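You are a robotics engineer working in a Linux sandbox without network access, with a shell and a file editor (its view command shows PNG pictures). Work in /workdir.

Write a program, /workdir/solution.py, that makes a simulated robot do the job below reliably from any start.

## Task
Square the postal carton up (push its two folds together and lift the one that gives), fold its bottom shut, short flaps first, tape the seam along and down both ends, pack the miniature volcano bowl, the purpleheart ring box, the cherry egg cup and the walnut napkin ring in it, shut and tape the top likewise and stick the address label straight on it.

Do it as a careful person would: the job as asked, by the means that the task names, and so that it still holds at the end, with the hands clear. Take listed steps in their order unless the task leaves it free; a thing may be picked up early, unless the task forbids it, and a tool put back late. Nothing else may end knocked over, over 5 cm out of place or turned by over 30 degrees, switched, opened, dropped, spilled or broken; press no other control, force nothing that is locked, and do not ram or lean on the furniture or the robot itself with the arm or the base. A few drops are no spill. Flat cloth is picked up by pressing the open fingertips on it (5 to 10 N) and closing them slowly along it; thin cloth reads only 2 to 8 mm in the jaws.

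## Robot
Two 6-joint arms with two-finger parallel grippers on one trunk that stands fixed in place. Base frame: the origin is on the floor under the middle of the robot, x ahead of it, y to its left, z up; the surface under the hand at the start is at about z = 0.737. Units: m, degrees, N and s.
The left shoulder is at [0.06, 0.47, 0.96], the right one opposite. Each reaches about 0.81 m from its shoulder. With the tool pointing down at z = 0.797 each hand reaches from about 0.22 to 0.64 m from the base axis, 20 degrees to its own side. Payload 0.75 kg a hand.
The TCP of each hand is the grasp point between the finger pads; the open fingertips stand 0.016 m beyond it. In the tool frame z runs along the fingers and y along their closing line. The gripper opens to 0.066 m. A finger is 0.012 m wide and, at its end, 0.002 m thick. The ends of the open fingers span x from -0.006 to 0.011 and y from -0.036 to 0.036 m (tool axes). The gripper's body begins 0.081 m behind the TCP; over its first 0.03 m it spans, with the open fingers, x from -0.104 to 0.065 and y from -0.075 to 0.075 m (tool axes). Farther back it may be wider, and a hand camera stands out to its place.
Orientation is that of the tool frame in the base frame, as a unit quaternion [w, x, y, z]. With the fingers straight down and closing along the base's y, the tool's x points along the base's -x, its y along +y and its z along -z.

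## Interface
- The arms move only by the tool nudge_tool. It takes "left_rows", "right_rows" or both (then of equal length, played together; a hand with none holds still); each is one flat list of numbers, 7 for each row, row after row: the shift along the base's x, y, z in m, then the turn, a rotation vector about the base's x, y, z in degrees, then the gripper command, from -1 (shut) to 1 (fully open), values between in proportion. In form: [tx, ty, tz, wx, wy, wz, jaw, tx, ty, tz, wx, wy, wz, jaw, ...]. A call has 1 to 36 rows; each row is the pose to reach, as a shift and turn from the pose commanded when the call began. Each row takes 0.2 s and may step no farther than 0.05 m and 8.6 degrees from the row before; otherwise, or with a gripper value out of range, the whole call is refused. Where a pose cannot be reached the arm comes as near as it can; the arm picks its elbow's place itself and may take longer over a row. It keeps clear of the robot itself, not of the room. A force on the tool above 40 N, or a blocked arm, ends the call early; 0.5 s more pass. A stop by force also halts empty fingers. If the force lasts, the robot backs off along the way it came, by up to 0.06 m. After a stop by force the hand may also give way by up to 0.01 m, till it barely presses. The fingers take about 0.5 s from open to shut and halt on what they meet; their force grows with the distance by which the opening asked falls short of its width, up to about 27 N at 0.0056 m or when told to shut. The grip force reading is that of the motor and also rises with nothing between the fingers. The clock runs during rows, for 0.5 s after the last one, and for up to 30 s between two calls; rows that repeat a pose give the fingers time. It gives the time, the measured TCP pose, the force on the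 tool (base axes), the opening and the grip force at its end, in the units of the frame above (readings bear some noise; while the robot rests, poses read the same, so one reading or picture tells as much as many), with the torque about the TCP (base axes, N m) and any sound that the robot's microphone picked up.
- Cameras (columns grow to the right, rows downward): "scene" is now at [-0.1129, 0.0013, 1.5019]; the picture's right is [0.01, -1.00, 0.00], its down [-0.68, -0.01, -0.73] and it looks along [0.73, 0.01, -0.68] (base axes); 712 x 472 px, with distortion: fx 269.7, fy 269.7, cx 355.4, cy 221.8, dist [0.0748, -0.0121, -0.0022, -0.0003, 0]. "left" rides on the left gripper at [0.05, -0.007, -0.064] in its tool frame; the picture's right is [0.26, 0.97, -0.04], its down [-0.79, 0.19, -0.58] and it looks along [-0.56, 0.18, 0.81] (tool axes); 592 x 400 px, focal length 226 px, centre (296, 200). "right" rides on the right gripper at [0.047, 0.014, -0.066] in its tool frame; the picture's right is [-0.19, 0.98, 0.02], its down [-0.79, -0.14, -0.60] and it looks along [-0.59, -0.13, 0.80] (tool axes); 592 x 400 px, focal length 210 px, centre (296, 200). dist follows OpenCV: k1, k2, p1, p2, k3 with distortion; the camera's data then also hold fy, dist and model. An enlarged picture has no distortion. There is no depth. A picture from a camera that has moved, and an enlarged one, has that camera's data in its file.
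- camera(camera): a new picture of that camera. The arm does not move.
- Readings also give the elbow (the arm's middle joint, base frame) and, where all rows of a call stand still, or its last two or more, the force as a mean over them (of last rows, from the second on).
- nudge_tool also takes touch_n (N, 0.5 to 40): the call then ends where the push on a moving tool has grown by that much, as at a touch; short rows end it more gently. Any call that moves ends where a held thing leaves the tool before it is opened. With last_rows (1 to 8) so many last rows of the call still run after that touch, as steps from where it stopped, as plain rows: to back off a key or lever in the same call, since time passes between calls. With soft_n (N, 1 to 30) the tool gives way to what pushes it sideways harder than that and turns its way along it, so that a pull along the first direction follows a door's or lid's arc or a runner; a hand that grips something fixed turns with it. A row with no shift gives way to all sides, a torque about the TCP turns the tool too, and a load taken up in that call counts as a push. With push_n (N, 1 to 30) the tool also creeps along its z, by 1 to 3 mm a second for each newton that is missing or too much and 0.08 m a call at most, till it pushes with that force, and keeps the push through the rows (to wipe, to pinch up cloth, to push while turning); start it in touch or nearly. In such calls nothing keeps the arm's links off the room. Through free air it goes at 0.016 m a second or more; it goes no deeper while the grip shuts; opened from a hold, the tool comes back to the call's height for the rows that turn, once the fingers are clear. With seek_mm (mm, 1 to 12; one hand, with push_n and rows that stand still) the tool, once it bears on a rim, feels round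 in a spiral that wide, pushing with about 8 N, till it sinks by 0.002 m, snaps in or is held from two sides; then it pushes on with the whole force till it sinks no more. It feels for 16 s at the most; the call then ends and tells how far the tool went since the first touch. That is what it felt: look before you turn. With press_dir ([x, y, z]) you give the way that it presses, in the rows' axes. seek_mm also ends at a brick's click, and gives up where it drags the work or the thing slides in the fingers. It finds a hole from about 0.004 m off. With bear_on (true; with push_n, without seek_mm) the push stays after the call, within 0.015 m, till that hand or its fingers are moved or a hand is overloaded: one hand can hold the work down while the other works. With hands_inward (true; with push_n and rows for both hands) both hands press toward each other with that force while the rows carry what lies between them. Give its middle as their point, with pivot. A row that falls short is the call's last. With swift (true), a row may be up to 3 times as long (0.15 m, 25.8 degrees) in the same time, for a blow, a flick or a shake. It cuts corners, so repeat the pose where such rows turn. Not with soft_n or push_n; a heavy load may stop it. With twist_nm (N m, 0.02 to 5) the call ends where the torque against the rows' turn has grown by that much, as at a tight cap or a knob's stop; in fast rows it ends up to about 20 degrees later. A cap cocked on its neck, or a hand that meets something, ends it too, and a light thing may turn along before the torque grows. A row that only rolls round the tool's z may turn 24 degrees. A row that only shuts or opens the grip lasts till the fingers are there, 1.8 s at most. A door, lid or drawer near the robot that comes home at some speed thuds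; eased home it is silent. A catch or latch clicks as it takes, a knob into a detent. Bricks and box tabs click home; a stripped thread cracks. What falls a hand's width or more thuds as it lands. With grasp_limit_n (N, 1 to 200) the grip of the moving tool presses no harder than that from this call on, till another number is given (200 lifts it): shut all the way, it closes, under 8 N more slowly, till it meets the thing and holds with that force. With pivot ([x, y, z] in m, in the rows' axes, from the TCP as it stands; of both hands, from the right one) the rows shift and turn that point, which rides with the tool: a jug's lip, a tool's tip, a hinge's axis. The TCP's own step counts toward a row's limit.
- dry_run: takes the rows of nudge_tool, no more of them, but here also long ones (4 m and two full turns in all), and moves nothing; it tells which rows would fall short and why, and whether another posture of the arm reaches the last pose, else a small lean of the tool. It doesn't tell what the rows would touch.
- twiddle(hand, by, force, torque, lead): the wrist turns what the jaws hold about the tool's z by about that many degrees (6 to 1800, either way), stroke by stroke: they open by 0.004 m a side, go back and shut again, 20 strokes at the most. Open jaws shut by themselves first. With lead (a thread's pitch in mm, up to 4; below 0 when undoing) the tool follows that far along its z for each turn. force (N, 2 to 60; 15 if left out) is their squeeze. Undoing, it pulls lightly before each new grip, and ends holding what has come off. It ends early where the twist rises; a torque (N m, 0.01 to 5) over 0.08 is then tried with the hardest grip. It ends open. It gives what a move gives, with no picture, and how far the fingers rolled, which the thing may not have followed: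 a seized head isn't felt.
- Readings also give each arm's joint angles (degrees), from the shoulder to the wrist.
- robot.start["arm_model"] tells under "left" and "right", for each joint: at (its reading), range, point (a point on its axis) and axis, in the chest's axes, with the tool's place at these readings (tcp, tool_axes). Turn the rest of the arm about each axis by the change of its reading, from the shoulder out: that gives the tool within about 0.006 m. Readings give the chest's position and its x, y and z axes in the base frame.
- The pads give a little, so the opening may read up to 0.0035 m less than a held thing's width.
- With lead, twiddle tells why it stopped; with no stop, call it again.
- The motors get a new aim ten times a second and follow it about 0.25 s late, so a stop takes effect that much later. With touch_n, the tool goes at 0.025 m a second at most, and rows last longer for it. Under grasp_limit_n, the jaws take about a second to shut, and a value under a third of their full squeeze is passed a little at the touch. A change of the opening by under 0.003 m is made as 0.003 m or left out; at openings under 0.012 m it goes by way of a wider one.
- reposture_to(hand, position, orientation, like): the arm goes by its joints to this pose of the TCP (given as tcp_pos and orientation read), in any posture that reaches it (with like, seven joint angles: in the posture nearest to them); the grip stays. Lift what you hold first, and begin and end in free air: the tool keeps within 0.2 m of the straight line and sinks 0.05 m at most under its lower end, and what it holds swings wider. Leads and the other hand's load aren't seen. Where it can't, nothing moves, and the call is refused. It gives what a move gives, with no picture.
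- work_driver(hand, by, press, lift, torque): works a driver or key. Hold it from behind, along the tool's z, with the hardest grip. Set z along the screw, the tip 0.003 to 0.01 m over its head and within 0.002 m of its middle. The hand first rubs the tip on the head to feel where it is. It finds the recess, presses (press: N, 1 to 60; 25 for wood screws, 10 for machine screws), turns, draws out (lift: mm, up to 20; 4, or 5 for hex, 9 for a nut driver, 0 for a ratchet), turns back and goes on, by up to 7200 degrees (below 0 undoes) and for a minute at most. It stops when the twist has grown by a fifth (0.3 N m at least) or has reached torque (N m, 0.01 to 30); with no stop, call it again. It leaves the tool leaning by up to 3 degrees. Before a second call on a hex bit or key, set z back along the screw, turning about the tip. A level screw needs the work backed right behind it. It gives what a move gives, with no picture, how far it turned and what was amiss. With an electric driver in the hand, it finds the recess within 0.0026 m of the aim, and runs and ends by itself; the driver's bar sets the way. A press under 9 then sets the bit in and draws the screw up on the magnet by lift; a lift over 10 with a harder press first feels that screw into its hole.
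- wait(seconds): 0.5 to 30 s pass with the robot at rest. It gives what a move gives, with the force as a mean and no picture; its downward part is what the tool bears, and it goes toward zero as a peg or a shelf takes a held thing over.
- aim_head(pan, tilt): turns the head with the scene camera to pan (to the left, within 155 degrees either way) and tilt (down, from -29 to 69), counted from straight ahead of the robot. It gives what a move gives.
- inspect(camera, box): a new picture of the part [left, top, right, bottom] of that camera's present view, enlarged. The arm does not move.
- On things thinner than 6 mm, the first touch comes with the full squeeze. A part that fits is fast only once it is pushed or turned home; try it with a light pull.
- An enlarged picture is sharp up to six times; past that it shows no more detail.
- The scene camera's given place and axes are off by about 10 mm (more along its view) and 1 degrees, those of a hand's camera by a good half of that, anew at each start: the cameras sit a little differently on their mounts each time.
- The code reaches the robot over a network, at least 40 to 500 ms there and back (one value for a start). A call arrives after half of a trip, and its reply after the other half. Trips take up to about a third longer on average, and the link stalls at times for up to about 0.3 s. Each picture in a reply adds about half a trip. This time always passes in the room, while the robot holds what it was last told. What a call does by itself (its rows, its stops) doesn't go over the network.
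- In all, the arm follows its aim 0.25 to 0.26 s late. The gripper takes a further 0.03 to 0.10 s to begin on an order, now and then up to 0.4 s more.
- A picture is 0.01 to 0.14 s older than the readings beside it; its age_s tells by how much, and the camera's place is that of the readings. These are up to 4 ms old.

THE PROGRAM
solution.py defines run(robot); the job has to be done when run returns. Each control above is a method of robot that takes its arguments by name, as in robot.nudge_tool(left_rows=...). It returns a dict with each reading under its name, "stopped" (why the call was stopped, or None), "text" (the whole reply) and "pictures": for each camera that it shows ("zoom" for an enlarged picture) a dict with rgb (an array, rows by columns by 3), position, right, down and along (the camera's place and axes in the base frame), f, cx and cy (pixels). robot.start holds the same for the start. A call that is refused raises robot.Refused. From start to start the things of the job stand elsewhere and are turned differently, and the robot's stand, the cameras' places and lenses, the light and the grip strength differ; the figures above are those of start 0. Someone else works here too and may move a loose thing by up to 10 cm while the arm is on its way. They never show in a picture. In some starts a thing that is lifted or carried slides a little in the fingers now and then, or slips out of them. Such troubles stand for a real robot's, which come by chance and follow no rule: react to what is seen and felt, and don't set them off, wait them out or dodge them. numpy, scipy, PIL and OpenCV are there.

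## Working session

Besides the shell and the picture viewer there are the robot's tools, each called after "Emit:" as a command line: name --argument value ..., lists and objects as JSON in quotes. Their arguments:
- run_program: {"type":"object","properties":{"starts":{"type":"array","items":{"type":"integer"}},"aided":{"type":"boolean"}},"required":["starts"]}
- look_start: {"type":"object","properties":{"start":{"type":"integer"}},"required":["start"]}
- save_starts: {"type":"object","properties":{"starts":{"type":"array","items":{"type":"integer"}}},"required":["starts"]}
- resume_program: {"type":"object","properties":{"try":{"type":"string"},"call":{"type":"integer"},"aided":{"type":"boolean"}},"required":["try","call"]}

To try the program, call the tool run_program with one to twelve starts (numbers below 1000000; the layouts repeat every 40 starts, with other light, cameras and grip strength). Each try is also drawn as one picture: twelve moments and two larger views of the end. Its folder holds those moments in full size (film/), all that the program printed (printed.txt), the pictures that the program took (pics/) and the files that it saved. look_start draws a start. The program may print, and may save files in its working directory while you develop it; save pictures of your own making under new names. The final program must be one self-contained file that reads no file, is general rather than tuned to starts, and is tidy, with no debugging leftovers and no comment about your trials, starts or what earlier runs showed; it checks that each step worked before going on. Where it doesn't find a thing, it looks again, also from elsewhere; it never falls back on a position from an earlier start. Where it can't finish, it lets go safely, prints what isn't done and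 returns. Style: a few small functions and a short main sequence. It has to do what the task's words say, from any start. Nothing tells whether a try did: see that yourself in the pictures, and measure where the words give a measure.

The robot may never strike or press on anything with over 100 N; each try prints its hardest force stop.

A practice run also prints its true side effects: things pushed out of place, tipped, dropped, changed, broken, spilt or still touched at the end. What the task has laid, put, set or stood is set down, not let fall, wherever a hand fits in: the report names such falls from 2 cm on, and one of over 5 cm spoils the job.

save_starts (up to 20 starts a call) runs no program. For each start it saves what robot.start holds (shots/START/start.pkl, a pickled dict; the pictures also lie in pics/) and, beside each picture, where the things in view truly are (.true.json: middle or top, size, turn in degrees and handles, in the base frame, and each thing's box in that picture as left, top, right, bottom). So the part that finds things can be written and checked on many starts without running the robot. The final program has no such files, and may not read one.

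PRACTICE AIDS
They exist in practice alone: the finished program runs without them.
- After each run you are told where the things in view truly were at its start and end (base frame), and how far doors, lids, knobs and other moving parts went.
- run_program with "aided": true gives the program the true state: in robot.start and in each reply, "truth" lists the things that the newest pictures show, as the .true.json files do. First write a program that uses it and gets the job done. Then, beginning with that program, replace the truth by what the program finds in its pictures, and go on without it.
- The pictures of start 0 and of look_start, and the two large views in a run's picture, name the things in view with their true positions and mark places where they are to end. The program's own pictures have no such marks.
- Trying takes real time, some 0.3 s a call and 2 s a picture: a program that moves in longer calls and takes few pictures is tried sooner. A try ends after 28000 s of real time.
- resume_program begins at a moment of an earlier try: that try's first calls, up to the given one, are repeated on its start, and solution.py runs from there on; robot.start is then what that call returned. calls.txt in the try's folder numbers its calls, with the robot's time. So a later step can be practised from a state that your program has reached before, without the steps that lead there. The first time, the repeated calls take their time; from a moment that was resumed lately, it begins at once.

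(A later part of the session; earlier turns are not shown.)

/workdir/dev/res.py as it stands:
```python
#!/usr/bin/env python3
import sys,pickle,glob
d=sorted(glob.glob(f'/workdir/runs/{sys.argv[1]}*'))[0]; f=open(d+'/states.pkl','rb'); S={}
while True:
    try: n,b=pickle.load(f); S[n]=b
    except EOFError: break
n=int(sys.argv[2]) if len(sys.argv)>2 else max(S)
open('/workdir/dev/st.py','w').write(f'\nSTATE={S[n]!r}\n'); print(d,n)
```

```bash
cd /workdir && cat src/f_carton.py
```

```text
BENCH, SEAM, SHEAR = np.array([0.40, -0.125, 0]), -18, 0.014


def bench_place(g):
    """Where the carton stands for folding, taping and packing, as a block."""
    places = [Solid(BENCH + [x, y, g.table], heading(SEAM), (LONG / 2 + BOARD, SHORT / 2 + BOARD), 0.0, g.table + WALL + FLAP)
              for x in (0, -0.01, -0.02) for y in np.arange(-0.04, 0.05, 0.01)]
    fixed = g.solids("carton", *ITEMS)
    return max(places, key=lambda place: 2 * min(0.035, *(gap(place, solid) for solid in fixed)) - norm((place.centre - BENCH)[:2]))


def footprint(flat):
    return Solid(flat.centre, flat.seam, ((LONG + SHORT) / 2, WALL / 2 + FLAP), 0.0, flat.centre[2] + 0.007)


def slide_way(flat, to, count=6):
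    """The flat carton on its way to another place; it shifts early and turns late."""
    return [flat._replace(centre=flat.centre + t * (2 - t) * (to.centre - flat.centre), yaw=flat.yaw + t * t * (to.yaw - flat.yaw))
            for t in np.linspace(0, 1, count)]


def on_top(flat, left, aside, force=0.0, up=0.0):
    """Fingertips on top of the flat carton, toward its two folds."""
    top = flat.centre + (0.007 + up) * Z
    return (tip_at(top + flat.axes @ (aside / 2 - 0.14, aside, 0), tool_axes(left, -Z), -0.4, -force * Z),
            tip_at(top + 0.06 * flat.seam, tool_axes(-Z, heading(-150)), -0.4, -force * Z))


def slide(g, flat, to):
    """Press on the flat carton with both hands and slide it to another place."""
    way, height = slide_way(flat, to._replace(centre=to.centre + 0.012 * unit(to.centre - flat.centre)), 9), SHORT * slope(X, g.carton.angle)[2]
    hold = max(((slope(heading(yaw), -pitch), aside) for aside in (0, 0.04) for pitch in (75, 60, 45) for yaw in (-100, -85, -45, -30, -15)),
               key=lambda hold: ease(g.left, [on_top(t, *hold)[0] for t in way], g.solids("carton")) - 5 * hold[1])
    log('  slide', fmt(hold[0] * 100), hold[1])  # dbg
    g.approach("carton", *on_top(flat, *hold, up=height + 0.075))
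    g.move(on_top(flat, *hold, up=height + 0.015), free=True)
    g.move(*(on_top(t, *hold, 5, -0.003) for t in way), step=0.008)
    g.move(on_top(to, *hold), on_top(to, *hold, up=height + 0.075))


def on_folds(carton, angle, force=0.0, out=0.0, up=(0, 0), tilt=11):
    """The corner of one left finger in the left fold, the flanks of the right fingers on the right fold.

    That finger stands on the table, so its tilt sets its corner to the crease's height."""
    u, v, left = carton.seam, carton.left, left_fold(carton)
    right = left + LONG * u + SHORT * slope(u, angle)
    t = np.interp(angle, (15, 70), (0, 1))
    tilt += (44 - tilt) * t * t + np.interp(angle, (80, 95), (0, 7))
    R = turn(Z, 55 * max(0, 1 - 1.7 * t)) @ turn(v, -tilt) @ turn(u, -32 * (1 - t * t)) @ tool_axes(-Z, -u)
    return (finger_at(left - (0.008 + out) * u + (0.002 + 0.003 * t + up[0]) * Z, R, v, force * (0.5 - 0.4 * t) * u),
            tip_at(right + (0.008 + 0.012 * t + out) * u + (up[1] - 0.004 - 0.003 * t) * Z, turn(v, -26 * t) @ tool_axes(-Z, u), 0.3,
                   -force * slope(u, 0.4 * angle)))


def astride(carton, angle, force=0.0, down=0.0, out=0.0):
    """The right fingers astride the raised fold: one pushes the right wall, the other bears down on the upper one."""
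    u, (along, _, rise) = carton.seam, slope(X, max(angle, 65))
    tip = left_fold(carton) + (LONG + out + (BOARD - 0.014 * along) / rise) * u + SHORT * slope(u, angle) - 0.014 * Z
    return finger_at(tip, tool_axes(slope(-u, -74), -carton.left), u, -force * u - down * Z)


def strength(point):
    """How hard the right arm can push sideways at a point before it counts as blocked."""
    return min(27, 0.052 * STIFFNESS[0] / norm(point[:2] - (0.06, -0.47)) ** 2)


def push_folds(g, carton, tilt):
    """Push the folds together and lift the right one, which gives. The left finger stays as a stop."""
    def go(*steps):
        g.move(*(on_folds(carton, max(angle, carton.angle), force, out, up, tilt) for angle, force, out in steps), step=0.008, swing=5)
    g.approach("carton", *on_folds(carton, carton.angle, 0, 0.008, (0.08, 0.08), tilt))
    g.hoped = [lying(left_fold(carton), carton.yaw, angle) for angle in (20, 45, 70, 88)]
    g.move(*(on_folds(carton, carton.angle, 0, 0.008, (z, z), tilt) for z in (0.02, 0.008)), free=True)
    up, flat = (0.008 - feel_down(g.left), 0), carton.angle < 6
    if g.left.p[2] > on_folds(carton, carton.angle, tilt=tilt)[0].p[2] + 0.012:
        raise Failed("something is in the way of the left hand")
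    if flat:
        feel_down(g.right)
        up = up[0], g.right.p[2] + 0.003 - on_folds(carton, carton.angle)[1].p[2]
    go((0, 0, 0.008), (0, 8, 0))
    span = norm(g.left.tip - g.right.tip)
    for force in (13, 18, 21, 23, 25, 27) if flat else (14,):
        go((8, force, 0))
        if norm(g.left.tip - g.right.tip) < span - 0.025:
            raise Failed("the fingers slipped off the folds")
        if norm(g.right.sent.p - g.right.told.p) > 0.053 or norm(g.right.force) > 23:
            break
    note(g, f'up {fmt(np.array(up) * 1000)} force {force} span {span:.3f}')  # dbg
    go((12, force - 2, 0), (17, 18, 0), (24, 13, 0), (40, 7, 0))
    note(g, f'span {norm(g.left.tip - g.right.tip):.3f}')  # dbg
    if norm(g.left.tip - g.right.tip) > span + 0.012:
        go((20, 6, 0), (0, 4, 0), (0, 0, 0.005))
        raise Failed("the carton did not open")
    go((55, 5, 0), (70, 4, 0), (80, 4, 0))
    g.call("wait", seconds=5)
    g.right.move(*(on_folds(carton, max(angle, carton.angle), 0, out)[1] for angle, out in ((62, 0), (45, 0.002), (28, 0.01))), step=0.012)
    bend_over(g, carton, up)


def bend_over(g, carton, up):
    """Lean the walls so far over that they spring back to square. Past square the stop has to go, and the table holds the carton."""
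    def right(angle, *push):
        return astride(carton, max(angle, carton.angle), *push)
    g.right.move(above(g.right.goal, 0.07), above(right(24, 0, 0, 0.01), 0.08), free=True)
    note(g, 'rest')  # dbg
    g.right.move(right(24, 0, 0, 0.01), right(24, 11), right(40, 10), right(55, 7), right(68, 5), right(80, 4), step=0.008)
    note(g, 'fork')  # dbg
    g.move(*((on_folds(carton, step[0], 8, 0, up)[0], right(*step)) for step in ((90, 4, 6), (97, 2, 14))), step=0.008)
    note(g, 'square')  # dbg
    g.left.move(above(shifted(g.left.goal, -0.025 * carton.seam), 0.06), above(shifted(g.left.goal, -0.15 * carton.seam), 0.16))
    g.right.move(right(110, 0, 15), right(124, 0, 11), right(137, 0, 7), step=0.006)
    g.call("wait", seconds=10)
    note(g, 'over')  # dbg
    g.right.move(right(124, 0, 5), right(110, 0, 3), right(100), step=0.006)
    g.right.move(above(shifted(g.right.goal, 0.02 * carton.seam), 0.012), above(shifted(g.right.goal, 0.04 * carton.seam)), step=0.015)


def leaning_room(flat, solid):
    """How far a block is from the left wall when that leans out past square."""
    reach = min(0.133, 1.4 * (solid.top - flat.centre[2] + 0.012))
    return gap(solid, footprint(flat._replace(centre=flat.centre - reach * flat.seam)))


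def spare_room(flat, to, bench, item):
    """How far an item is out of the way of sliding the carton to a place, squaring it there and standing it on the bench."""
    return min(gap(item, bench) - 0.03, (item.centre - bench.centre) @ heading(SEAM + 90) - 0.125, leaning_room(to, item),
               *(clearance(on_folds(to, angle, out=0.015)[0], [item]) - 0.008 for angle in (2, 45, 97)),
               *(gap(item, footprint(on)) - 0.005 for on in slide_way(flat, to)[1:]))


def squaring_place(g, flat, bench, bother):
    """The place for squaring that the hands reach well and that asks for the least moving about."""
    fixed, items = g.solids("carton", *ITEMS), [g.things[name].solid for name in ITEMS]

    def mark(to):
        hands = [on_folds(to, 2, out=0.008), on_folds(to, 45), on_folds(to, 70), *((on_folds(to, 97)[0], astride(to, a)) for a in (30, 137))]
        room = min(ease(arm, poses, fixed) for arm, poses in zip(g.arms, zip(*hands)))
        if room < 0:
            return room - 9
        gaps = [min(gap(footprint(t), solid) for solid in [PLATFORM, *fixed]) for t in slide_way(flat, to)]
        return (min(room, 0.6) + 50 * min(0, min(gaps) - min(gaps[0], 0.015), *(leaning_room(to, solid) for solid in fixed))
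                + strength(hands[0][1].p) / 20 - 0.15 * sum(spare_room(flat, to, bench, item) < 0 for item in items)
                - bother * (to is not flat) - norm(to.centre - flat.centre) - abs(to.yaw - flat.yaw) / 200)
    return max([flat] + [flat._replace(centre=np.array([x, y, flat.centre[2]]), yaw=yaw) for x in np.arange(0.36, 0.45, 0.02)
                         for y in np.arange(-0.26, -0.05, 0.02) for yaw in (flat.yaw, -90, -75, -60)], key=mark)


def make_room(g, room):
    """Shift the items that lack room, as far toward the robot as may be."""
    for name in sorted(ITEMS, key=lambda name: -g.things[name].place[1]):
        if room(g.things[name].solid) < 0 and room(g.see(name).solid) < 0:
            lack = room(g.things[name].solid)
            shift_item(g, name, lambda item: 40 * min(room(item), 0.014) - item.centre @ (2, 1, 0), lambda item: room(item) > lack + 0.01)


def square_up(g):
    bench = bench_place(g)
    for bother in (0.15, 0.3, 0.5) if g.carton.angle < 55 else ():
        flat = lying(left_fold(g.carton), g.carton.yaw)
        to = squaring_place(g, flat, bench, bother + g.carton.angle / 100)
        log('  place', fmt(flat.centre[:2] * 1000), round(flat.yaw), '->', fmt(to.centre[:2] * 1000), round(to.yaw), 'bench', fmt(bench.centre * 1000))  # dbg
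        make_room(g, partial(spare_room, flat, to, bench))
        if to is flat:
            break
        slide(g, flat, to)
        see_carton(g, *(lying(left_fold(on), on.yaw, g.carton.angle) for on in slide_way(flat, to)[3:]))
    push_folds(g, g.carton, (11, 7, 15)[g.attempt % 3])


def stand(g):
    """Take the open carton by a long bottom flap and stand it on its top flaps; while it hangs, it shears away from the robot."""
    carton, (u, v, w) = g.carton, g.carton.axes.T
    to = Carton(bench_place(g).centre + (FLAP + WALL / 2) * Z, SEAM, 180 - carton.angle, UPRIGHT)
    hinge = carton.centre + (SHORT * slope(u, carton.angle) + BOARD * w) / 2 - (WALL / 2 + BOARD) * v

    def way(bend, yaw):
        grip = tip_at(hinge - 0.038 * v, turn(w, yaw) @ tool_axes(v, u), SHUT)
        bent, edge = moved(grip, turn(u, -bend), hinge, hinge), hinge - FLAP * v
        around = moved(grip, turn(u, -bend), edge, edge + min(bend, 25) * 0.0006 * w)._replace(jaw=OPEN)
        last = moved(grip, to.axes @ turn(Z, 180) @ carton.axes.T, carton.centre, to.centre - SHEAR * to.seam)
        return [shifted(around, -0.06 * around.R[:, 2]), around, bent, last]
    near, around, bent, last = way(*max(product(range(0, 41, 5), (-20, 0, 20, 40)),
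                                        key=lambda c: min(ease(g.right, way(*c)), 0.8) - c[0] / 200 - c[1] / 1000))
    log('  stand ease', round(ease(g.right, [near, around, bent, last]), 2))  # dbg
    g.approach("carton", right=above(near, 0.05))
    g.hoped = [to]
    g.right.move(near, free=True)
    g.right.move(around, step=0.015)
    g.right.move(bent, step=0.015, hold=1)
    note(g, 'pinch')  # dbg
    check_grip(g.right, "flap", 0.0008)
    hanging = moved(last, turn(Z, (carton.yaw - SEAM) % 360 - 180), last.p, [*(bent.p + last.p)[:2] / 2, last.p[2] + 0.07])
    g.right.move(above(bent, 0.04), hanging, above(last, 0.07), above(last, 0.015), step=0.02, free=True)
    note(g, 'hang')  # dbg
    g.right.move(last, last._replace(jaw=0), step=0.008, hold=2)
    g.right.move(above(g.right.goal))


def on_flap(hinge, inward, angle, radius, force):
    """A point on the outside of a flap that is folded in by an angle, and the push that folds it on."""
    along, push = slope(inward, 90 - angle), slope(inward, -angle)
    return hinge + radius * along - BOARD * push, force * push


def on_short_flaps(box, angle, radius, force=0.0, gap=0.066):
    """One finger of each hand on a short flap; the other comes down outside the end wall."""
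    for s in (1, -1):
        point, push = on_flap(box.rim - s * (LONG / 2 * box.seam + 0.012 * box.left), s * box.seam, angle, radius, force)
        yield finger_at(point, tool_axes(slope(-s * box.left, -64), s * box.left), s * box.seam, push, gap)


def fold_short_flaps(g):
    """Fold both short flaps in so far that they spring back to level."""
    def go(*steps, **options):
        g.move(*(on_short_flaps(g.carton, *step) for step in steps), **options)
    g.hoped = [g.carton._replace(flaps=(g.carton.flaps[0], 92, g.carton.flaps[2], 92))]
    g.swing(*on_short_flaps(g.carton, -15, 0.1))
    go((-25, 0.06), free=True)
    go((0, 0.055, 1), (20, 0.052, 4), (45, 0.05, 5), (70, 0.046, 5), (95, 0.042, 5), (125, 0.042, 5),
       (138, 0.044, 5, 0.052), (146, 0.045, 3, 0.036), (156, 0.046, 0, 0.024), step=0.007, hold=3)
    g.call("wait", seconds=7)
    note(g, 'short')  # dbg
    go((125, 0.044, 0), (90, 0.044), (15, 0.075), step=0.015)
    g.move(*([shifted(arm.goal, SIDE[arm.side] * out * g.carton.left + 0.035 * Z) for arm in g.arms] for out in (0.04, 0.16)))


def on_long_flaps(box, angle, radius, force=0.0):
    """Both open fingers of each hand on a long flap."""
    for inward in (-box.left, box.left):
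        point, push = on_flap(box.rim - SHORT / 2 * inward + BOARD * Z - 0.025 * box.seam, inward, angle, radius, force)
        yield tip_at(point, tool_axes(slope(inward, -32), -Z), OPEN, push)


def hold_long_flap(arm, box):
    """Press the long flap on an arm's side down with one finger, and with it the short ones; the other finger braces the wall."""
    def hold(out, force=0.0):
        tip = box.lid + (SHORT / 2 + BOARD + out) * left - 0.025 * box.seam - 0.042 * Z
        return finger_at(tip, tool_axes(slope(-left, -50), -box.seam), left, -force * (Z + 0.3 * left))
    left = SIDE[arm.side] * box.left
    arm.swing(above(hold(0.015), 0.1))
    arm.move(above(hold(0.015), 0.045), free=True)
    arm.move(hold(0.012, 5), hold(0, 13), step=0.01)


def fold_long_flaps(g):
    """Fold both long flaps in, which also turns the box to suit the hands. Where one is in already, its hand holds the box by it."""
    def hands(box, *step):
        return {arm: pose for arm, pose in zip(g.arms, on_long_flaps(box, *step)) if arm not in holding}

    def go(box, *steps, **options):
        g.move(*(hands(box, *step) for step in steps), **options)
    holding = [arm for arm, fold in zip(g.arms, g.carton.flaps[::2]) if fold > 35][:1]
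    shut = g.carton._replace(yaw=SEAM, angle=90, flaps=(53, 90, 53, 90))
    g.hoped = [shut]
    for arm in holding:
        hold_long_flap(arm, g.carton)
    g.swing(*map(hands(g.carton, -45, 0.13).get, g.arms))
    go(g.carton, (-50, 0.065), free=True)
    go(g.carton, (-25, 0.06), (-5, 0.06), step=0.007)
    go(shut, (0, 0.06, 3), (20, 0.062, 6), (45, 0.065, 6), (70, 0.06, 6), (90, 0.052, 7), step=0.007)
    g.call("wait", seconds=6)
    note(g, 'long')  # dbg
    go(shut, (70, 0.056), (20, 0.07), (-45, 0.13), step=0.015)
    for arm in holding:
        arm.move(above(shifted(arm.goal, -0.06 * arm.goal.R[:, 2]), 0.06), step=0.015)


def on_walls(point, seam, roll, force=0.0, out=0.0, pitch=7):
    """The open fingers of both hands on the long walls; they grip only when nearly square to them."""
    for left in (np.cross(Z, seam), np.cross(seam, Z)):
        yield tip_at(point + (SHORT / 2 + BOARD + out) * left, tool_axes(slope(-left, -pitch), slope(-seam, 18 - roll)), 0.6, -force * left)


def carry_box(g, way, pitch=7, lift=0.018):
    """Squeeze the box between the hands and take it along a way of points, each with its seam and roll."""
    def on(at, force=0.0, out=0.0, up=0.0, steep=0):
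        return on_walls(at[0] + up * Z, *at[1:], force, out, max(pitch, steep))
    first, last = partial(on, way[0]), partial(on, way[-1])
    g.approach("carton", *first(0, 0.06, 0.1, 20))
    g.move(first(0, 0.015), free=True)
    g.move(first(0), first(8), step=0.008)
    g.move(*(on(at, 8, 0, lift) for at in way), last(8), last(0), step=0.012, swing=5)
    note(g, 'tipped')  # dbg
    g.move(last(0, 0.015, 0.005, 10), last(0, 0.025, 0.035, 15), last(0, 0.06, 0.1, 20), last(0, 0.06, 0.16, 20))


def centre_box(g):
    """Take the upright box back to the bench if it has got away from there. Once it has a bottom, it is slid."""
    box, bench = g.carton, bench_place(g).centre
    if box.upright and (norm((box.centre - bench)[:2] / (0.025, 0.04)) > 1 or abs(box.yaw - SEAM) > 14):
        to, pitch = box._replace(centre=np.array([*bench[:2], box.centre[2]]), yaw=SEAM), 25 if box.base else 7
        ways = [[(on.centre + 0.025 * Z - back * on.seam, on.seam, 90) for on in (box, to)] for back in (0, 0.03, 0.06)]
        way = max(ways, key=lambda way: min(0.3, *(ease(arm, [pose]) for at in way for out in (0, 0.03)
                                                   for arm, pose in zip(g.arms, on_walls(*at, 0, out, pitch)))))
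        log('  !! centre box', fmt((box.centre - bench)[:2] * 1000), round(box.yaw), round(1000 * (way[0][0] - box.centre) @ box.seam))  # dbg
        carry_box(g, way, pitch, 0 if box.base else 0.018)
        see_carton(g, to, box)


def tip_over(g):
    """Squeeze the box ahead of its middle and tip it onto the face that is toward the robot, higher up where things stand close."""
    box, bench, solids = g.carton, bench_place(g).centre, g.solids("carton")
    half, ahead, back, stance = (0.109, 0.012, 0.025, ON_END) if box.upright else (0.0545, 0.032, 0.02, UPRIGHT)
    to = bench - back * heading(SEAM)

    def tipping(yaw, up):
        foot = np.array([*box.centre[:2], g.table]) + (ahead + 0.75 * up) * box.seam
        return [(foot + t * (to - foot) + slope(X, 90 * t) @ (0.13 + up, 0, half + ahead + 0.75 * up) * Z,
                 heading(box.yaw + t * (SEAM + yaw - box.yaw)), 90 * t) for t in np.linspace(0, 1, 10)]
    way = max((tipping(yaw, up) for up in (0, 0.006, 0.012) for yaw in (0, 5, 10)),
              key=lambda way: min(0.007, *(round(clearance(next(on_walls(*at)), solids), 3) for at in way)))
    log('  tip', round(1000 * (way[0][0][2] - g.table)), round(bearing(way[-1][1])))  # dbg
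    g.hoped = [Carton(to if box.upright else bench, bearing(way[-1][1]), 90, stance, base=True)]
    carry_box(g, way)


def in_long_flaps(box, angle, radius, force=0.0):
    """One finger of each hand on the inside of a long flap."""
    for inward, pitch in ((-box.left, 55), (box.left, 75)):
        point, push = on_flap(box.rim - SHORT / 2 * inward + BOARD * Z, inward, angle, radius, 1)
        yield finger_at(point + BOARD * push, tool_axes(slope(box.seam, -pitch), -box.seam), inward, -force * push)


def spread_flaps(g):
    """Bend the long flaps outward to make room for the hand."""
    def go(*steps, **options):
        g.move(*(in_long_flaps(g.carton, *step) for step in steps), **options)
    g.hoped = [g.carton._replace(flaps=(-20, 0, -20, 0))]
    g.swing(*in_long_flaps(g.carton, 0, 0.12))
    go((10, 0.09), (20, 0.055), free=True)
    go((0, 0.052, 1), (-20, 0.052, 5), (-48, 0.052, 5), step=0.007)
    g.call("wait", seconds=5)
    note(g, 'spread')  # dbg
    go((-30, 0.055), (0, 0.08), (0, 0.12))
```

```bash
cd /workdir && cat dev/L.sh; ls runs | tail -15; cat runs/104_start31/log.txt | cut -c1-220 | tail -60
```

```text
#!/bin/bash
# L.sh RUN_startN [from-regex [to-regex]] : log part;  no regex = digest
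f=/workdir/runs/$1/log.txt
if [ -z "$2" ]; then grep -E "^== .* #[1-9]|FAILED|!|search|calib|table|ABORT|DONE|Error|Failed" $f | sed 's/<[^>]*> //g' | grep -vE "0.00 0.00|pack_one #1|tip_over #1" | cut -c1-${W:-140}
else sed -n "/$2/,/${3:-ZZZ}/p" $f | sed 's/<a rip[^>]*> /R /g' | cut -c1-${W:-160}; fi
102_start93
102_start94
102_start96
103_start30
103_start31
103_start32
103_start33
103_start34
103_start35
103_start36
103_start37
103_start38
103_start39
104_start31
104_start71
calib 43 0.44 1.8 | 15 -5 -9 13 -0 9 | 6 0 -0 1 -29 3 14 0 0 0 | 12 -0 -0 2 -19 -16 -4 -2 1 1
  search carton 0.00 0.00
  89 carton 0.57 368 -276 -94 1 -0 0 -0 -0 | e -3 5 yaw -94 tilt 0 a 2 
  107 carton 0.58 371 -277 -94 2 -0 0 -0 -0 | e -1 4 yaw -94 tilt 0 a 2 
  search tape gun 0.00 0.00
  109 tape gun 0.77 376 -560 21 | e 0 5 yaw 20
  search label feeder 0.00 0.00
  111 label feeder 0.90 510 -12 -4 | e -2 4 yaw -94
  search screw rack 0.00 0.00
  113 screw rack 0.72 460 150 11
  search egg cup 0.00 0.00
  search napkin ring 0.00 0.00
  121 napkin ring 0.84 343 -24 -0 | e -2 4 yaw -82
  search ring box 0.00 0.00
  search volcano bowl 0.00 0.00
table edge 223 -0
table e 1.2
== 0 square_up #0 call 131 t 184 cpu 23
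  place 371 -277 -94 -> 360 -260 -90 bench 380 -155 734
  shift volcano bowl left 300 42 734 -> 280 100 734 -40 -66 -52 -45 -38 -35 -28 -18 -14 -13 -12 -11 -10 ease 100 100 -1.00
  search volcano bowl 0.28 0.62
  143 grip: 300 37 744 yaw -75 tilt 0 z -1 21 tip 300 40 4 | l 0 2 -1 F 0 2 3 g 42
  148 put: 279 95 744 yaw -114 tilt 1 z -1 21 tip 279 99 5 | l 1 1 -1 F 0 -0 3 g 42
  153 napkin ring 0.85 343 -24 -6 | e -2 4 yaw -82
  shift napkin ring left 343 -24 734 -> 500 90 734 40 -155 -154 -125 -123 -121 -119 -114 -111 -109 -101 -95 -94 ease 100 83 -1.00
  157 napkin ring 0.67 343 -24 3 | e -2 4 yaw -82
  160 grip: 343 -25 748 yaw -82 tilt 0 z -1 30 tip 343 -21 9 | l -2 1 -1 F -4 5 3 g 48
  165 put: 499 90 749 yaw -42 tilt 0 z -1 30 tip 499 95 9 | l -1 2 -1 F -5 4 3 g 48
  169 napkin ring 0.81 496 94 35 | e -3 4 yaw -42
  shift ring box left 280 -42 734 -> 330 10 734 0 -128 -126 -124 -121 -118 -117 -114 -113 -112 -111 -110 -81 ease 79 100 -1.00
  177 grip: 280 -44 753 yaw -91 tilt 0 z -1 40 tip 282 -40 8 | l -1 2 -4 F 0 -1 2 g 45
  182 put: 331 7 757 yaw -91 tilt 0 z 2 44 tip 333 10 12 | l -0 0 -1 F 0 0 2 g 45
  slide 61 -35 -71 0
  188 carton 0.44 370 -277 -94 2 -0 0 -0 -0 | e -1 4 yaw -94 tilt 0 a 2 
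  193 carton 0.58 366 -262 -92 2 -0 0 -0 -0 | e -1 4 yaw -92 tilt 0 a 2 
  place 366 -262 -92 -> 360 -260 -90 bench 380 -155 734
  !! no better spot ring box
  slide 61 -35 -71 0
  197 carton 0.44 366 -262 -92 2 -0 0 -0 -0 | e -1 4 yaw -92 tilt 0 a 2 
  202 carton 0.58 360 -263 -91 2 0 0 0 -0 | e -1 4 yaw -91 tilt 0 a 2 
  place 360 -263 -91 -> 360 -263 -91 bench 380 -155 734
  !! no better spot ring box
  206 carton 0.51 360 -263 -91 2 0 0 -0 -0 | e -1 4 yaw -91 tilt 0 a 2 
  226 up -7 0 force 27 span 0.347: 364 -185 735 yaw -91 tilt 0 a 8  | l 7 -1 7 F -1 19 9 g 66 | r -2 8 -3 F -1 -26 -1 g 43
  228 span 0.347: 361 -187 735 yaw -90 tilt 0 a 39  | l 3 -1 6 F -9 11 7 g 64 | r 1 5 -1 F -0 -4 -2 g 43
  233 rest: 365 -186 738 yaw -91 tilt 2 a 32  | l 10 -1 10 F 3 -1 3 g 66 | r -0 0 -2 F 3 0 -1 g 66
  235 fork: 368 -185 739 yaw -90 tilt 2 a 82  | l 11 0 9 F 1 2 5 g 66 | r 2 6 5 F -3 -4 1 g 66
  237 square: 370 -192 747 yaw -90 tilt 7 a 107  | l 12 -6 23 F -4 8 24 g 66 | r 3 8 7 F -4 -3 18 g 66
  ! 239 stopped in row 17 (right hand): the force on the tool passed its limit at 43 N (the readings are from after the stop)
  242 FAILED a move was cut short @1098: 369 -215 735 yaw -95 tilt 1 a 135 tb-14 | l 1 -0 1 F -4 1 -1 g 66 | r -1 -1 0 F -2 -2 2 g 66
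  250 carton 0.47 364 -198 -96 93 0 -0 -0 0 | e -0 1 yaw -96 tilt 0 a 92 tb-3
== 1 stand #0 call 250 t 396 cpu 49
  stand ease 0.98
  search carton 0.35 0.58
  255 carton 0.46 364 -198 -96 93 -0 -0 -0 0 | e -0 1 yaw -96 tilt 0 a 92 tb-3
  260 pinch: 363 -201 736 yaw -97 tilt 2 a 91 bb-10 tb-3 tl8 | r 0 -0 -0 F -0 2 -4 g 4
  262 hang: 391 -81 859 yaw 160 tilt 86 a 92 bb-6 tb-3 tl8 | r 1 1 3 F -0 -1 4 g 3
  266 carton 0.40 371 -149 -19 88 2 1 6 -0 | e 3 3 yaw 160 tilt 90 a 92 bb-15
== 2 run #0 call 266 t 433 cpu 56
DONE
```

```bash
cd /workdir && cat runs/104_start71/log.txt | cut -c1-220 | tail -30; cat src/i_job.py
```

```text
  191 grip: 281 -44 753 yaw -91 tilt 0 z -1 40 tip 273 -39 8 | l -5 2 -5 F -2 3 3 g 44
  196 put: 334 7 755 yaw -91 tilt 0 z 1 42 tip 326 12 10 | l -0 2 -2 F -1 3 2 g 44
  slide 61 -35 -71 0
  203 carton 0.41 372 -276 -94 2 0 -0 0 0 | e 0 4 yaw -94 tilt 0 a 2 
  208 carton 0.53 364 -259 -92 2 0 0 -0 -0 | e 0 4 yaw -92 tilt 0 a 2 
  place 364 -259 -92 -> 360 -260 -90 bench 390 -155 734
  !! no better spot ring box
  slide 35 -35 -87 0
  212 carton 0.43 364 -259 -92 2 0 0 -0 0 | e -0 4 yaw -92 tilt 0 a 2 
  217 carton 0.53 359 -261 -92 2 -0 -0 0 0 | e 0 4 yaw -93 tilt 0 a 2 
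  place 359 -261 -92 -> 359 -261 -92 bench 390 -155 734
  !! no better spot ring box
  221 carton 0.48 359 -260 -92 2 -0 -0 0 0 | e 0 5 yaw -93 tilt 0 a 2 
  240 up -7 1 force 27 span 0.348: 363 -181 735 yaw -92 tilt 0 a 8  | l 4 0 7 F -2 20 7 g 66 | r 1 10 -1 F -2 -22 -0 g 43
  242 span 0.348: 358 -185 736 yaw -91 tilt 0 a 37  | l -1 -0 6 F -8 13 8 g 65 | r -0 5 -1 F -0 -4 -2 g 43
  247 rest: 361 -181 737 yaw -91 tilt 1 a 30  | l 4 2 7 F -1 6 6 g 66 | r 2 -1 1 F 4 -0 -1 g 66
  249 fork: 365 -182 738 yaw -89 tilt 2 a 82  | l 4 2 7 F -2 8 8 g 66 | r -1 6 4 F -6 -5 7 g 66
  251 square: 365 -182 738 yaw -89 tilt 2 a 100 tl8 | l 6 2 7 F -4 10 12 g 65 | r -2 8 3 F -6 -2 22 g 66
  ! 253 stopped in row 17 (right hand): the force on the tool passed its limit at 43 N (the readings are from after the stop)
  256 FAILED a move was cut short @1098: 367 -215 736 yaw -96 tilt 2 a 135 tb-11 | l 0 -1 1 F 2 -1 1 g 66 | r -0 -1 -0 F -1 -2 2 g 66
  264 carton 0.46 364 -191 -98 92 -0 -0 -0 0 | e 0 3 yaw -98 tilt 0 a 92 tb-3
== 1 stand #0 call 264 t 539 cpu 49
  stand ease 0.95
  search carton 0.34 0.54
  269 carton 0.46 364 -191 -98 92 0 0 -0 0 | e 0 3 yaw -98 tilt 0 a 92 tb-3
  274 pinch: 363 -196 736 yaw -98 tilt 2 a 92 bb-12 tb-3 tl8 | r 1 0 -0 F 2 3 -1 g 3
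  276 hang: 409 -86 860 yaw 160 tilt 86 a 87 bb-4 tb-3 tl8 | r -1 0 1 F -0 -0 3 g 2
  280 carton 0.39 383 -149 -19 93 1 -1 5 1 | e 1 4 yaw 160 tilt 90 a 87 bb-7
== 2 run #0 call 280 t 581 cpu 55
DONE


def lift_clear(arm, height):
    """Draw a hand back and take it up; by the shoulder alone where that is out of reach."""
    way = [above(shifted(arm.goal, -0.035 * arm.R[:, 2]), up) for up in (0.005, height - 0.02)]
    arm.move(*way if ease(arm, way) > -0.5 else [arm.pose(arm.q - 15 * np.eye(7)[1])._replace(jaw=arm.goal.jaw)], step=0.015)


def let_go(g):
    """Put down what the hands hold and take them clear."""
    trouble = Failed, g.robot.Refused
    if g.right.tool.weight and g.right.gap > 0.012:
        with suppress(*trouble):
            lift_clear(g.right, np.clip(1.1 - g.right.p[2], 0.09, 0.14))
        with suppress(*trouble):
            put_gun(g)
    for arm in g.arms:
        arm.tool = FINGERS
        with suppress(*trouble):
            g.call("wait", seconds=1)
            if arm.goal.jaw == SHUT and arm.gap > 0.001:
                feel_down(arm, 0.25)
            arm.move(Pose(arm.p, arm.R, min(OPEN, (arm.gap + 0.012) / 0.033 - 1)), hold=2, grasp_limit_n=200)
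            lift_clear(arm, np.clip(1 - arm.p[2], 0.04, 0.2))


def until(g, step, done):
    """Take a step, and again as long as a look shows that it is not done."""
    reason = "it did not work"
    for g.attempt in range(6):
        g.hoped = []
        begin(g, step)  # dbg
        try:
            centre_box(g)
            step(g)
        except (Failed, g.robot.Refused) as trouble:
            reason = trouble
            note(g, f'FAILED {trouble} @{traceback.extract_tb(trouble.__traceback__)[1].lineno}')  # dbg
            let_go(g)
        see_carton(g, *g.hoped, g.carton)
        with suppress(Failed):
            if done(g):
                return
    raise Failed(reason)


def shutting(end):
    return [(f"folding the short {end} flaps", fold_short_flaps, lambda g: min(g.carton.flaps[1::2]) > 82 - 5 * g.attempt),
            (f"folding the long {end} flaps", fold_long_flaps, lambda g: min(g.carton.flaps[::2]) > 35),
            (f"taping the {end}", tape, taped)]


JOB = [("squaring the carton up", square_up, lambda g: g.carton.angle > 75),
       ("standing it on end", stand, lambda g: g.carton.upright),
       *shutting("bottom"),
       ("turning it over", tip_over, lambda g: g.carton.upright and g.carton.base),
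       ("spreading the top flaps", spread_flaps, lambda g: max(g.carton.flaps[::2]) < 15 * g.attempt - 6),
       *((f"packing thing {k}", pack_one, lambda g, k=k: len(unpacked(g)) <= 4 - k) for k in (1, 2, 3, 4)),
       *shutting("top"),
       ("laying the label on", lay_label, lambda g: see_label(g)[0] > 0.3),
       ("pressing it on straight", press_label, labelled),
       ("putting the tape gun back", tidy_up, lambda g: not g.gun_out)]


def run(robot):
    g, to_do = Worker(robot), list(JOB)
    try:
        survey(g)
        while to_do:
            until(g, *to_do[0][1:])
            del to_do[0]
        print("The carton is packed, taped and labelled.")
    except Exception as trouble:
        let_go(g)
        print(f"Stopped, as {trouble}. Not done: " + "; ".join(name for name, _, _ in to_do))
```

```bash
cd /workdir && cat dev/b.sh; ls runs/103_start31 | head; wc -l runs/103_start31/calls.txt; sed -n 235,275p runs/103_start31/calls.txt | cut -c1-170; ls dev | tr '\n' ' '
```

```text
#!/bin/bash
# usage: b.sh [STOP] [RUN CALL]   (dev build)   |  b.sh final
cd /workdir
if [ "$1" == final ]; then cat src/?_*.py | grep -v '# dbg$' > solution.py
else cat src/?_*.py dev/hooks.py > solution.py; echo "STOP = ${1:-99}" >> solution.py
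 [ -n "$2" ] && { dev/res.py $2 $3; cat dev/st.py >> solution.py; }
fi
python3 -m py_compile solution.py
calls.txt
film
film.png
pics
printed.txt
solution.py
358 runs/103_start31/calls.txt
235 389.0 s nudge_tool
236 392.4 s nudge_tool
237 395.8 s nudge_tool
238 401.4 s wait
239 404.3 s nudge_tool
240 408.4 s nudge_tool
241 415.8 s nudge_tool
242 417.7 s nudge_tool
243 420.1 s nudge_tool
244 424.0 s nudge_tool
245 424.8 s reposture_to
246 425.6 s reposture_to
247 427.2 s wait
248 428.4 s nudge_tool
249 430.6 s nudge_tool
250 432.2 s wait
251 433.4 s nudge_tool
252 436.2 s nudge_tool
253 440.4 s nudge_tool
254 440.4 s inspect
255 447.2 s nudge_tool
256 447.2 s inspect
257 452.2 s nudge_tool
258 452.3 s inspect
259 455.5 s inspect
260 460.9 s nudge_tool
261 461.9 s nudge_tool
262 463.2 s nudge_tool
263 464.7 s nudge_tool
264 471.5 s nudge_tool
265 473.3 s nudge_tool
266 474.7 s nudge_tool
267 476.7 s nudge_tool
268 476.7 s inspect
269 477.7 s inspect
270 484.7 s inspect
271 488.0 s nudge_tool
272 488.0 s camera
273 488.1 s inspect
274 490.4 s nudge_tool
275 497.2 s inspect
D.sh L.sh M.sh _e.py _t.py _t2.py all.sh b.sh bias.py blk.py cams.pkl cl.py core.py core_old.py cs.py data.py dev0.py e1.py e2.py e3.py e4.py e5.py e6.py e7.py e8.py e9.py e_tmp.py ed.py edge.py ev.py far.py fl.py gun0.py hooks.py ident.pkl ident.py last.sh lat.py layouts.py lead.py long0.py mk.sh mk4.sh mk5.sh mock.py mock2.py models.py mont.py motion0.py off.py og.py ov.py p1.py plan.py pp.py rc.py res.py rips.py sh.py slots.py solution_103.py src_092 src_100 src_103 st.py steps.py steps2.py steps3.py steps_old.py sub.py t.py t1.py t10.py t11.py t12.py t13.py t14.py t15.py t16.py t17.py t18.py t19.py t2.py t20.py t21.py t22.py t3.py t4.py t5.py t6.py t7.py t8.py t9.py t_x.py tools.py tp.py true.py vision.py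 vs.py vt.py x1.py x2.py x3.py x4.py 
```

```bash
cd /workdir && cat src/d_things.py
```

```text
LONG, SHORT, WALL, FLAP, BOARD = 0.21, 0.15, 0.101, 0.075, 0.004
LEVEL = (90, 90, 90, 90)
LYING, UPRIGHT, ON_END = np.eye(3), turn(X, 90), turn(Y, 90) @ turn(X, 90)
LABEL, FEEDER = np.array([0.114, 0.076, 0.0003]), 0.075
CUP, RING, CASE, BOWL = ITEMS = "egg cup", "napkin ring", "ring box", "volcano bowl"
Kind = namedtuple("Kind", "area turns parts_mm")
KINDS = {
    "carton": Kind(((0.24, 0.62), (-0.38, 0.14)), 90, None),
    "tape gun": Kind(((0.3, 0.64), (-0.64, -0.22)), 90, [
        *turned((54, 5, 54, 53), (37, 52, 37, 53.2), (14, 53, 14, 58), at=(37, 9, 0)), *turned((12, 5, 12, 55), at=(140, -50, 0)),
        block((107, -11.7, 29), [(46, -87.5, 0), (0.3, 0, 0), (0, 0, 48)]), block((-87, -17, 29), np.diag((125, 20, 31))),
        np.array([[(-38, -32, z), (140, -54, z), (70, 23, z), (-38, 23, z)] for z in (0.4, 3.4)])]),
    "label feeder": Kind(((0.42, 0.68), (-0.12, 0.36)), 70, [
        block(1000 * FEEDER * Z, np.diag(1000 * LABEL)), block((31, 0, 36), np.diag((108, 119, 72)))]),
    "screw rack": Kind(((0.32, 0.6), (0.1, 0.5)), 90, [
        block((0, 0, 14), np.diag((240, 60, 28))), block((100, 0, 102), np.diag((14, 70, 14)))]),
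    CUP: Kind(((0.22, 0.68), (-0.2, 0.4)), 0, turned((19, 0, 19, 1.5), (19.5, 22, 23, 40.5), (20.5, 39, 20.5, 40.7))),
    RING: Kind(((0.22, 0.68), (-0.2, 0.4)), 0, turned((23, 0, 24.5, 8.5), (24, 24, 23.5, 31), (17, 30, 17, 31.2))),
    CASE: Kind(((0.22, 0.68), (-0.2, 0.4)), 0, turned((22.5, 0, 22.5, 28.5), (6, 37, 6, 37.5))),
    BOWL: Kind(((0.22, 0.68), (-0.2, 0.4)), 90, [turned((12, 0, 21, 12))[0] * (1.3, 1, 1), *turned((13, 12.2, 4.5, 21))])}


def rigid_shape(name, size=1.0):
    return [part * size / 1000 for part in KINDS[name].parts_mm]


def carton_shape(stance, base, shut, angle, *flaps):
    """Each wall with its two flaps. The carton's own axes run along its front wall, toward the flaps that move, and to the back.

    Shut flaps span the whole end, since tape hides their seam."""
    end, parts = slope(X, angle), []
    for k, (along, middle) in enumerate(((X, -SHORT * end), (end, LONG * X), (-X, SHORT * end), (-end, -LONG * X))):
        out = np.cross(Y, along)
        middle, (length, height) = (middle + BOARD * out) / 2, (SHORT, WALL - 2 * BOARD) if k % 2 else (LONG, WALL)
        parts.append(block(middle, (length * along, height * Y, BOARD * out)))
        for side, fold, whole in ((Y, np.radians(flaps[k]), shut), (-Y, 0, base)):
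            flap = -2 * middle if whole else FLAP * (side * np.cos(fold) - out * np.sin(fold))
            parts.append(block(middle + (height * side + flap) / 2, ((length - 0.006) * along, flap, BOARD * unit(np.cross(along, flap)))))
    parts = np.array(parts) @ stance.T
    return parts - parts[..., 2].min() * Z


def placed(parts, pose):
    return [part @ pose.R.T + pose.p for part in parts]


class Thing(namedtuple("Thing", "shape table place spread")):
    """Something on the table. Its place is x, y, yaw and the numbers of its shape; each is unsure by its spread."""

    def model(self, x, y, yaw, *own):
        return placed(self.shape(*own), Pose((x, y, self.table), turn(Z, yaw)))

    parts = property(lambda self: self.model(*self.place))
    solid = property(lambda self: bounds(self.parts, self.place[2]))
    pose = property(lambda self: Pose(np.array([*self.place[:2], self.table]), turn(Z, self.place[2])))


class Carton(namedtuple("Carton", "centre yaw angle stance flaps base", defaults=(2, LYING, (0, 0, 0, 0), False))):
    """The angle is that of its walls. Upright, its flaps are the left, far, right and near one; base: those below are shut."""
    axes = property(lambda self: turn(Z, self.yaw) @ self.stance)
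    upright = property(lambda self: self.stance[2, 1] > 0.5)
    seam = property(lambda self: heading(self.yaw))
    left = property(lambda self: heading(self.yaw + 90))
    rim = property(lambda self: self.centre + (WALL / 2 - 0.003) * Z)
    lid = property(lambda self: self.centre + (WALL + BOARD) / 2 * Z)


PARK = Pose(np.array([0.3, 0.45, 1.03]), DOWN), Pose(np.array([0.4, -0.45, 1.12]), DOWN)


class Worker(Rig):
    """The robot with what it has seen."""
    gun_out = pressed = False

    def __init__(self, robot):
        super().__init__(robot)
        self.table, self.things, self.matches, self.carton, self.hoped, self.attempt = 0.74, {}, {}, None, [], 0
        self.call("aim_head", pan=-10, tilt=52)
        self.head = self.view("scene")

    def view(self, camera):
        view = View(self.call("camera", camera=camera)["pictures"][camera], np.zeros(6))
        if camera in SIDE:
            arm = getattr(self, camera)
            R = arm.R @ arm.told.R.T
            view.correct(np.r_[arm.p + R @ (view.eye - arm.told.p) - view.eye, np.radians(rotvec(R))])
        return view

    def look(self, points, border, camera="scene"):
        """An enlarged picture of some points, with a border in metres."""
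        view = self.head if camera == "scene" else self.view(camera)
        pixels = view.pixel(np.reshape(points, (-1, 1, 3)) + border * np.vstack([view.axes.T, -view.axes.T]))
        box = np.clip([(pixels.real.min(), pixels.imag.min()), (pixels.real.max(), pixels.imag.max())], 0, view.size - 1)
        return Shot(self.call("inspect", camera=camera, box=[int(v) for v in box.flat])["pictures"]["zoom"], view.error)

    def look_for(self, name, points, border, camera="scene"):
        shot = self.look(points, border, camera)
        for other in self.things.keys() - {name} if name in ITEMS else ():
            shot.blank(self.things[other].parts)
        return shot

    def look_closely(self, name, guesses):
        shot = self.look_for(name, np.vstack([corners(guess.parts) for guess in guesses]), 0.07 if name in ITEMS else 0.04)
        match, place, guess = best_of((*fit(shot, guess.model, guess.place, guess.spread), guess) for guess in guesses)
        if name == "carton" and guess.spread[-1] > 1:
            for k, doubt in zip(range(4, 8), 2 * (0.018, 0.005)):
                place[k] = max((place[k], *range(-20, 111, 10)), key=lambda fold: shot.match(
                    guess.model(*place[:k], fold, *place[k + 1:]), 3) - doubt * (fold != place[k]))
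            match, place = fit(shot, guess.model, place, np.divide(guess.spread, 2), (4, 2, 1))
        return match, guess._replace(place=place)

    def see(self, name, guesses=None):
        """Look at a thing where it should be; failing that, search for it with the head and then with a hand's camera."""
        guesses, (area, turns, _) = guesses or [self.things[name]], KINDS[name]
        known, best = guesses if name in self.matches else [], self.matches.get(name, 0)
        turns = 30 if known and name == "carton" else turns
        match, thing = self.look_closely(name, known) if known else (0, None)
        if match <= 0.72 * best:
            log('  search', name, f'{match:.2f} {best:.2f}')  # dbg
            side, ground = "left" if sum(area[1]) > 0 else "right", list(product(*area, [self.table]))
            least, best = 0.17 if name == "carton" else 0.28, 0.8 * best
            for camera in ("scene", side):
                self.swing(*PARK)
                if camera == side:
                    self.swing(**{side: Pose(np.array([0.28, 0.2 * SIDE[side], 1.1]), DOWN)})
                shot = self.look_for(name, ground, 0.04 if name in ITEMS else 0.13, camera)
                self.swing(*PARK)
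                match, thing = self.look_closely(name, [*known, best_of(search(shot, guess, area, turns) for guess in guesses)[1]])
                known = [thing]
                if match > max(least, 0.6 * best):
                    break
            if match <= least:
                raise Failed(f"the {name} was not found")
        seen(self, name, thing, match)  # dbg
        self.things[name], self.matches[name] = thing, max(match, best)
        return thing

    def approach(self, name, left=None, right=None):
        """Take the hands near a thing and see that it is still there."""
        before = corners(self.things[name].parts)
        self.swing(left, right)
        shifts = corners(self.see(name).parts) - before
        if norm(shifts.mean(0)) > 0.007 or name not in ITEMS and np.abs(shifts).max() > 0.015:
            raise Failed(f"the {name} was moved")
        self.swing(left, right)

    def solids(self, *without):
        """The things seen on the table, and its crowded back and left end, as blocks."""
        found = [TABLE_BACK]
        for name, thing in self.things.items():
            if name not in without:
                found += [thing.solid] if name in (*ITEMS, "carton") else [bounds([part], thing.place[2]) for part in thing.parts]
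            if name == "screw rack":
                found.append(Solid(thing.pose.p + 0.17 * thing.pose.R[:, 1], thing.pose.R[:, 0], (0.2, 0.12), 0.0, self.table + 0.07))
        return found


def lying(fold, yaw, angle=2):
    """The carton lying on its front wall, with its left fold at a point of the table."""
    return Carton(fold + (LONG * heading(yaw) + SHORT * slope(heading(yaw), angle)) / 2 + BOARD * Z, yaw, angle)


def left_fold(carton):
    return carton.centre - lying(np.zeros(3), carton.yaw, carton.angle).centre


def as_carton(thing):
    (stance, base, _), (yaw, angle, *flaps) = thing.shape.args, thing.place[2:]
    return Carton(corners(thing.parts[::3]).mean(0), yaw, max(angle, 1), stance, flaps, base)


def as_thing(carton, table):
    shut = norm(np.subtract(carton.flaps, LEVEL)) < 1
    return Thing(partial(carton_shape, carton.stance, carton.base, shut), table, (*carton.centre[:2], carton.yaw, carton.angle, *carton.flaps),
                 (0.012, 0.012, 5, min(5, carton.angle / 3), *4 * [6 if carton.upright and not shut else 0.01]))


def see_carton(g, *cartons):
    """Look which of these states the carton is in, and just how."""
    g.swing(*PARK)
    g.carton = as_carton(g.see("carton", [as_thing(carton, g.table) for carton in cartons]))
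    return g.carton


WEDGE = np.array([(3.1 + s * (5.5 + d / 4), y, 16.3 - d) for d in (0, 10, 26) for y in (0.3 + d / 26, 2.3 + 0.31 * d) for s in (1, -1)]) / 1000
SHOWN = np.array([[(0.3, 0.2, 0.9), (0.42, 0.18, 0.89), (0.44, -0.06, 0.9), (0.29, -0.08, 0.89), (0.3, 0.05, 0.97)],
                  [(0.3, -0.36, 0.9), (0.46, -0.3, 0.9), (0.44, -0.08, 0.9), (0.3, 0.05, 0.89), (0.3, -0.15, 0.97)]])
USUAL_ERRORS = np.r_[3 * [0.008], 3 * [0.015], 2 * [0.7, 0.6, 0, 0.7, 2.5, 2, 2.5, 0.004, 0.004, 0.003]]


def showing_poses(g, arm, point, random):
    """Poses of all kinds in which the head sees both open fingertips at a point."""
    for R in Rot.from_quat(random.normal(size=(3000, 4))).as_matrix():
        pose, (across, _, along) = tip_at(point, R, OPEN), np.abs(unit(g.head.eye - point) @ R)
        if across > 0.45 and along < 0.7 and ease(arm, [pose], [TABLE._replace(top=0.86), TABLE_BACK]) > 0.8 and abs(arm.angles(pose)[4]) < 110:
            yield pose


def fingertips(arm, before, shot):
    """The pixels of the open fingertips that have come into a picture, each with its place on the hand."""
    change = shot.tone - before.tone
    dark = np.median(shot.tone[change[..., 0] < np.percentile(change[..., 0], 3)], 0)
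    finger = np.sign(norm(change, axis=-1) - np.maximum(0.25, norm(shot.tone - dark, axis=-1))) * (norm(before.tone - dark, axis=-1) > 0.35)
    wedges, matches = [(WEDGE + arm.gap / 2 * Y) * (1, s, 1) for s in (1, -1)], []
    for wedge in wedges:
        end, whole = (cv2.fillConvexPoly(np.zeros_like(finger), shot.hull(arm.p + part @ arm.R.T), 1) for part in (wedge[:8], wedge))
        shape = (2 * whole - 1) * cv2.dilate(end, np.ones((19, 19)))
        matches.append(cv2.matchTemplate(np.pad(finger, 120), shape, cv2.TM_CCORR) / (np.abs(shape).sum() + 1))
    for wedge, own, other in zip(wedges, matches, matches[::-1]):
        (x, y), tip = cv2.minMaxLoc(own + cv2.dilate(other, np.ones((31, 31))))[3], wedge[:4].mean(0)
        if own[y, x] > 0.72:
            yield shot.pixel(arm.p + arm.R @ tip) + complex(x - 120, y - 120), tip


def calibrate(g):
    """Set the head's camera and both arms right by the sight of the fingertips."""
    sights, random = [], np.random.default_rng(0)
    for arm, points in zip(g.arms, SHOWN):
        g.swing(*PARK)
        for point, before in [(point, g.look(point, 0.075)) for point in points]:
            for pose in islice(showing_poses(g, arm, point, random), 3):
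                arm.swing(pose)
                shot = g.look(point, 0.075)
                sights += [(arm, arm.q, before, *found) for found in fingertips(arm, before, shot)]

    def misses(errors):
        eye, g.left.error, g.right.error = np.split(errors * USUAL_ERRORS, (6, 16))
        d = np.array([(view.correct(eye).pixel(*placed([tip], arm.pose(q))) - pixel) / view.f for arm, q, view, pixel, tip in sights])
        return np.r_[1000 * d.real, 1000 * d.imag, errors]
    errors = least_squares(misses, least_squares(misses, np.zeros(26), loss="soft_l1").x, loss="cauchy", f_scale=2).x
    r = np.abs(misses(errors)[:-26])  # dbg
    eye, g.left.error, g.right.error = np.split(errors * USUAL_ERRORS, (6, 16))
    g.head.correct(eye)
    log('calib', len(sights), f'{np.median(r):.2f} {np.percentile(r, 90):.1f} |', fmt(eye * 1000), *('| ' + fmt(a.error * np.r_[7 * [10], 3 * [1000]]) for a in g.arms))  # dbg


def near_edge(g):
    """The line, as x for y, at which the head sees the dark floor give way to the table."""
    y, lines = np.linspace(-0.05, 0.3, 80), list(product(np.arange(-0.16, 0.17, 0.02), np.arange(0.19, 0.33, 0.003)))
    points = np.array([np.c_[np.polyval(line, y), y, 0 * y + g.table] for line in lines])
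    shot = g.look(points[:, ::79], 0.03)
    far, near = (sample(shot.tone, shot.pixel(points + shift * X)) for shift in (0.004, -0.004))
    return lines[(far - near).sum((1, 2)).argmax()]


def find_one(g, names):
    """Search for the first of some things. Items look alike from afar, so a close look tells which one it has found."""
    def guess(name, place):
        own = (1,) if name in ITEMS else ()
        return [Thing(partial(rigid_shape, name), g.table, (*place[:3], *own), (0.005, 0.005, 5, *np.multiply(own, 0.04)))]
    place = g.see(names[0], guess(names[0], (0, 0, 0))).place
    if names[0] in ITEMS and names[1:]:
        del g.things[names[0]], g.matches[names[0]]
        match, thing, name = best_of((*g.look_closely(name, guess(name, place)), name) for name in names)
        g.things[name], g.matches[name] = thing, match


def find_flat(g):
    """The flat carton. The table's edge can pass for that of a flap, but only the true place is of one colour all over."""
    flat = see_carton(g, Carton(np.zeros(3), -90), Carton(np.zeros(3), 90))
    shot, face = g.look(flat.centre, 0.25), np.array([list(product(np.linspace(-0.16, 0.16, 30), np.linspace(-0.11, 0.11, 20), [0]))])

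    def mottle(centre):
        colours = sample(shot.tone, shot.pixel(centre + face @ flat.axes.T))[0, :, 1:]
        return np.abs(colours - np.median(colours, 0)).mean() * (1 + 8 * norm(centre - flat.centre))
    return flat._replace(centre=min((flat.centre + s * FLAP * flat.left for s in (0, -1, 1)), key=mottle))


def survey(g):
    """Find the table's height by a touch on the flat carton, and then every thing."""
    calibrate(g)
    flat = find_flat(g)
    touch = tip_at(flat.centre + 0.03 * Z, tool_axes(slope(heading(40), -80), -X), SHUT)
    g.right.swing(above(touch, 0.04))
    g.right.move(touch, free=True)
    feel_down(g.right, 0.05)
    g.table = g.right.tip[2] - 0.0132
    g.right.move(above(touch, 0.04))
    g.swing(*(pose._replace(jaw=OPEN) for pose in PARK))
    see_carton(g, flat)
    while missing := [name for name in KINDS if name not in g.things]:
        find_one(g, missing)
    g.gun_home, g.edge = g.things["tape gun"].pose, near_edge(g)
    log('table edge', fmt(V(np.polyval(g.edge, 0.1) * 1000, g.edge[0] * 57)))  # dbg
```

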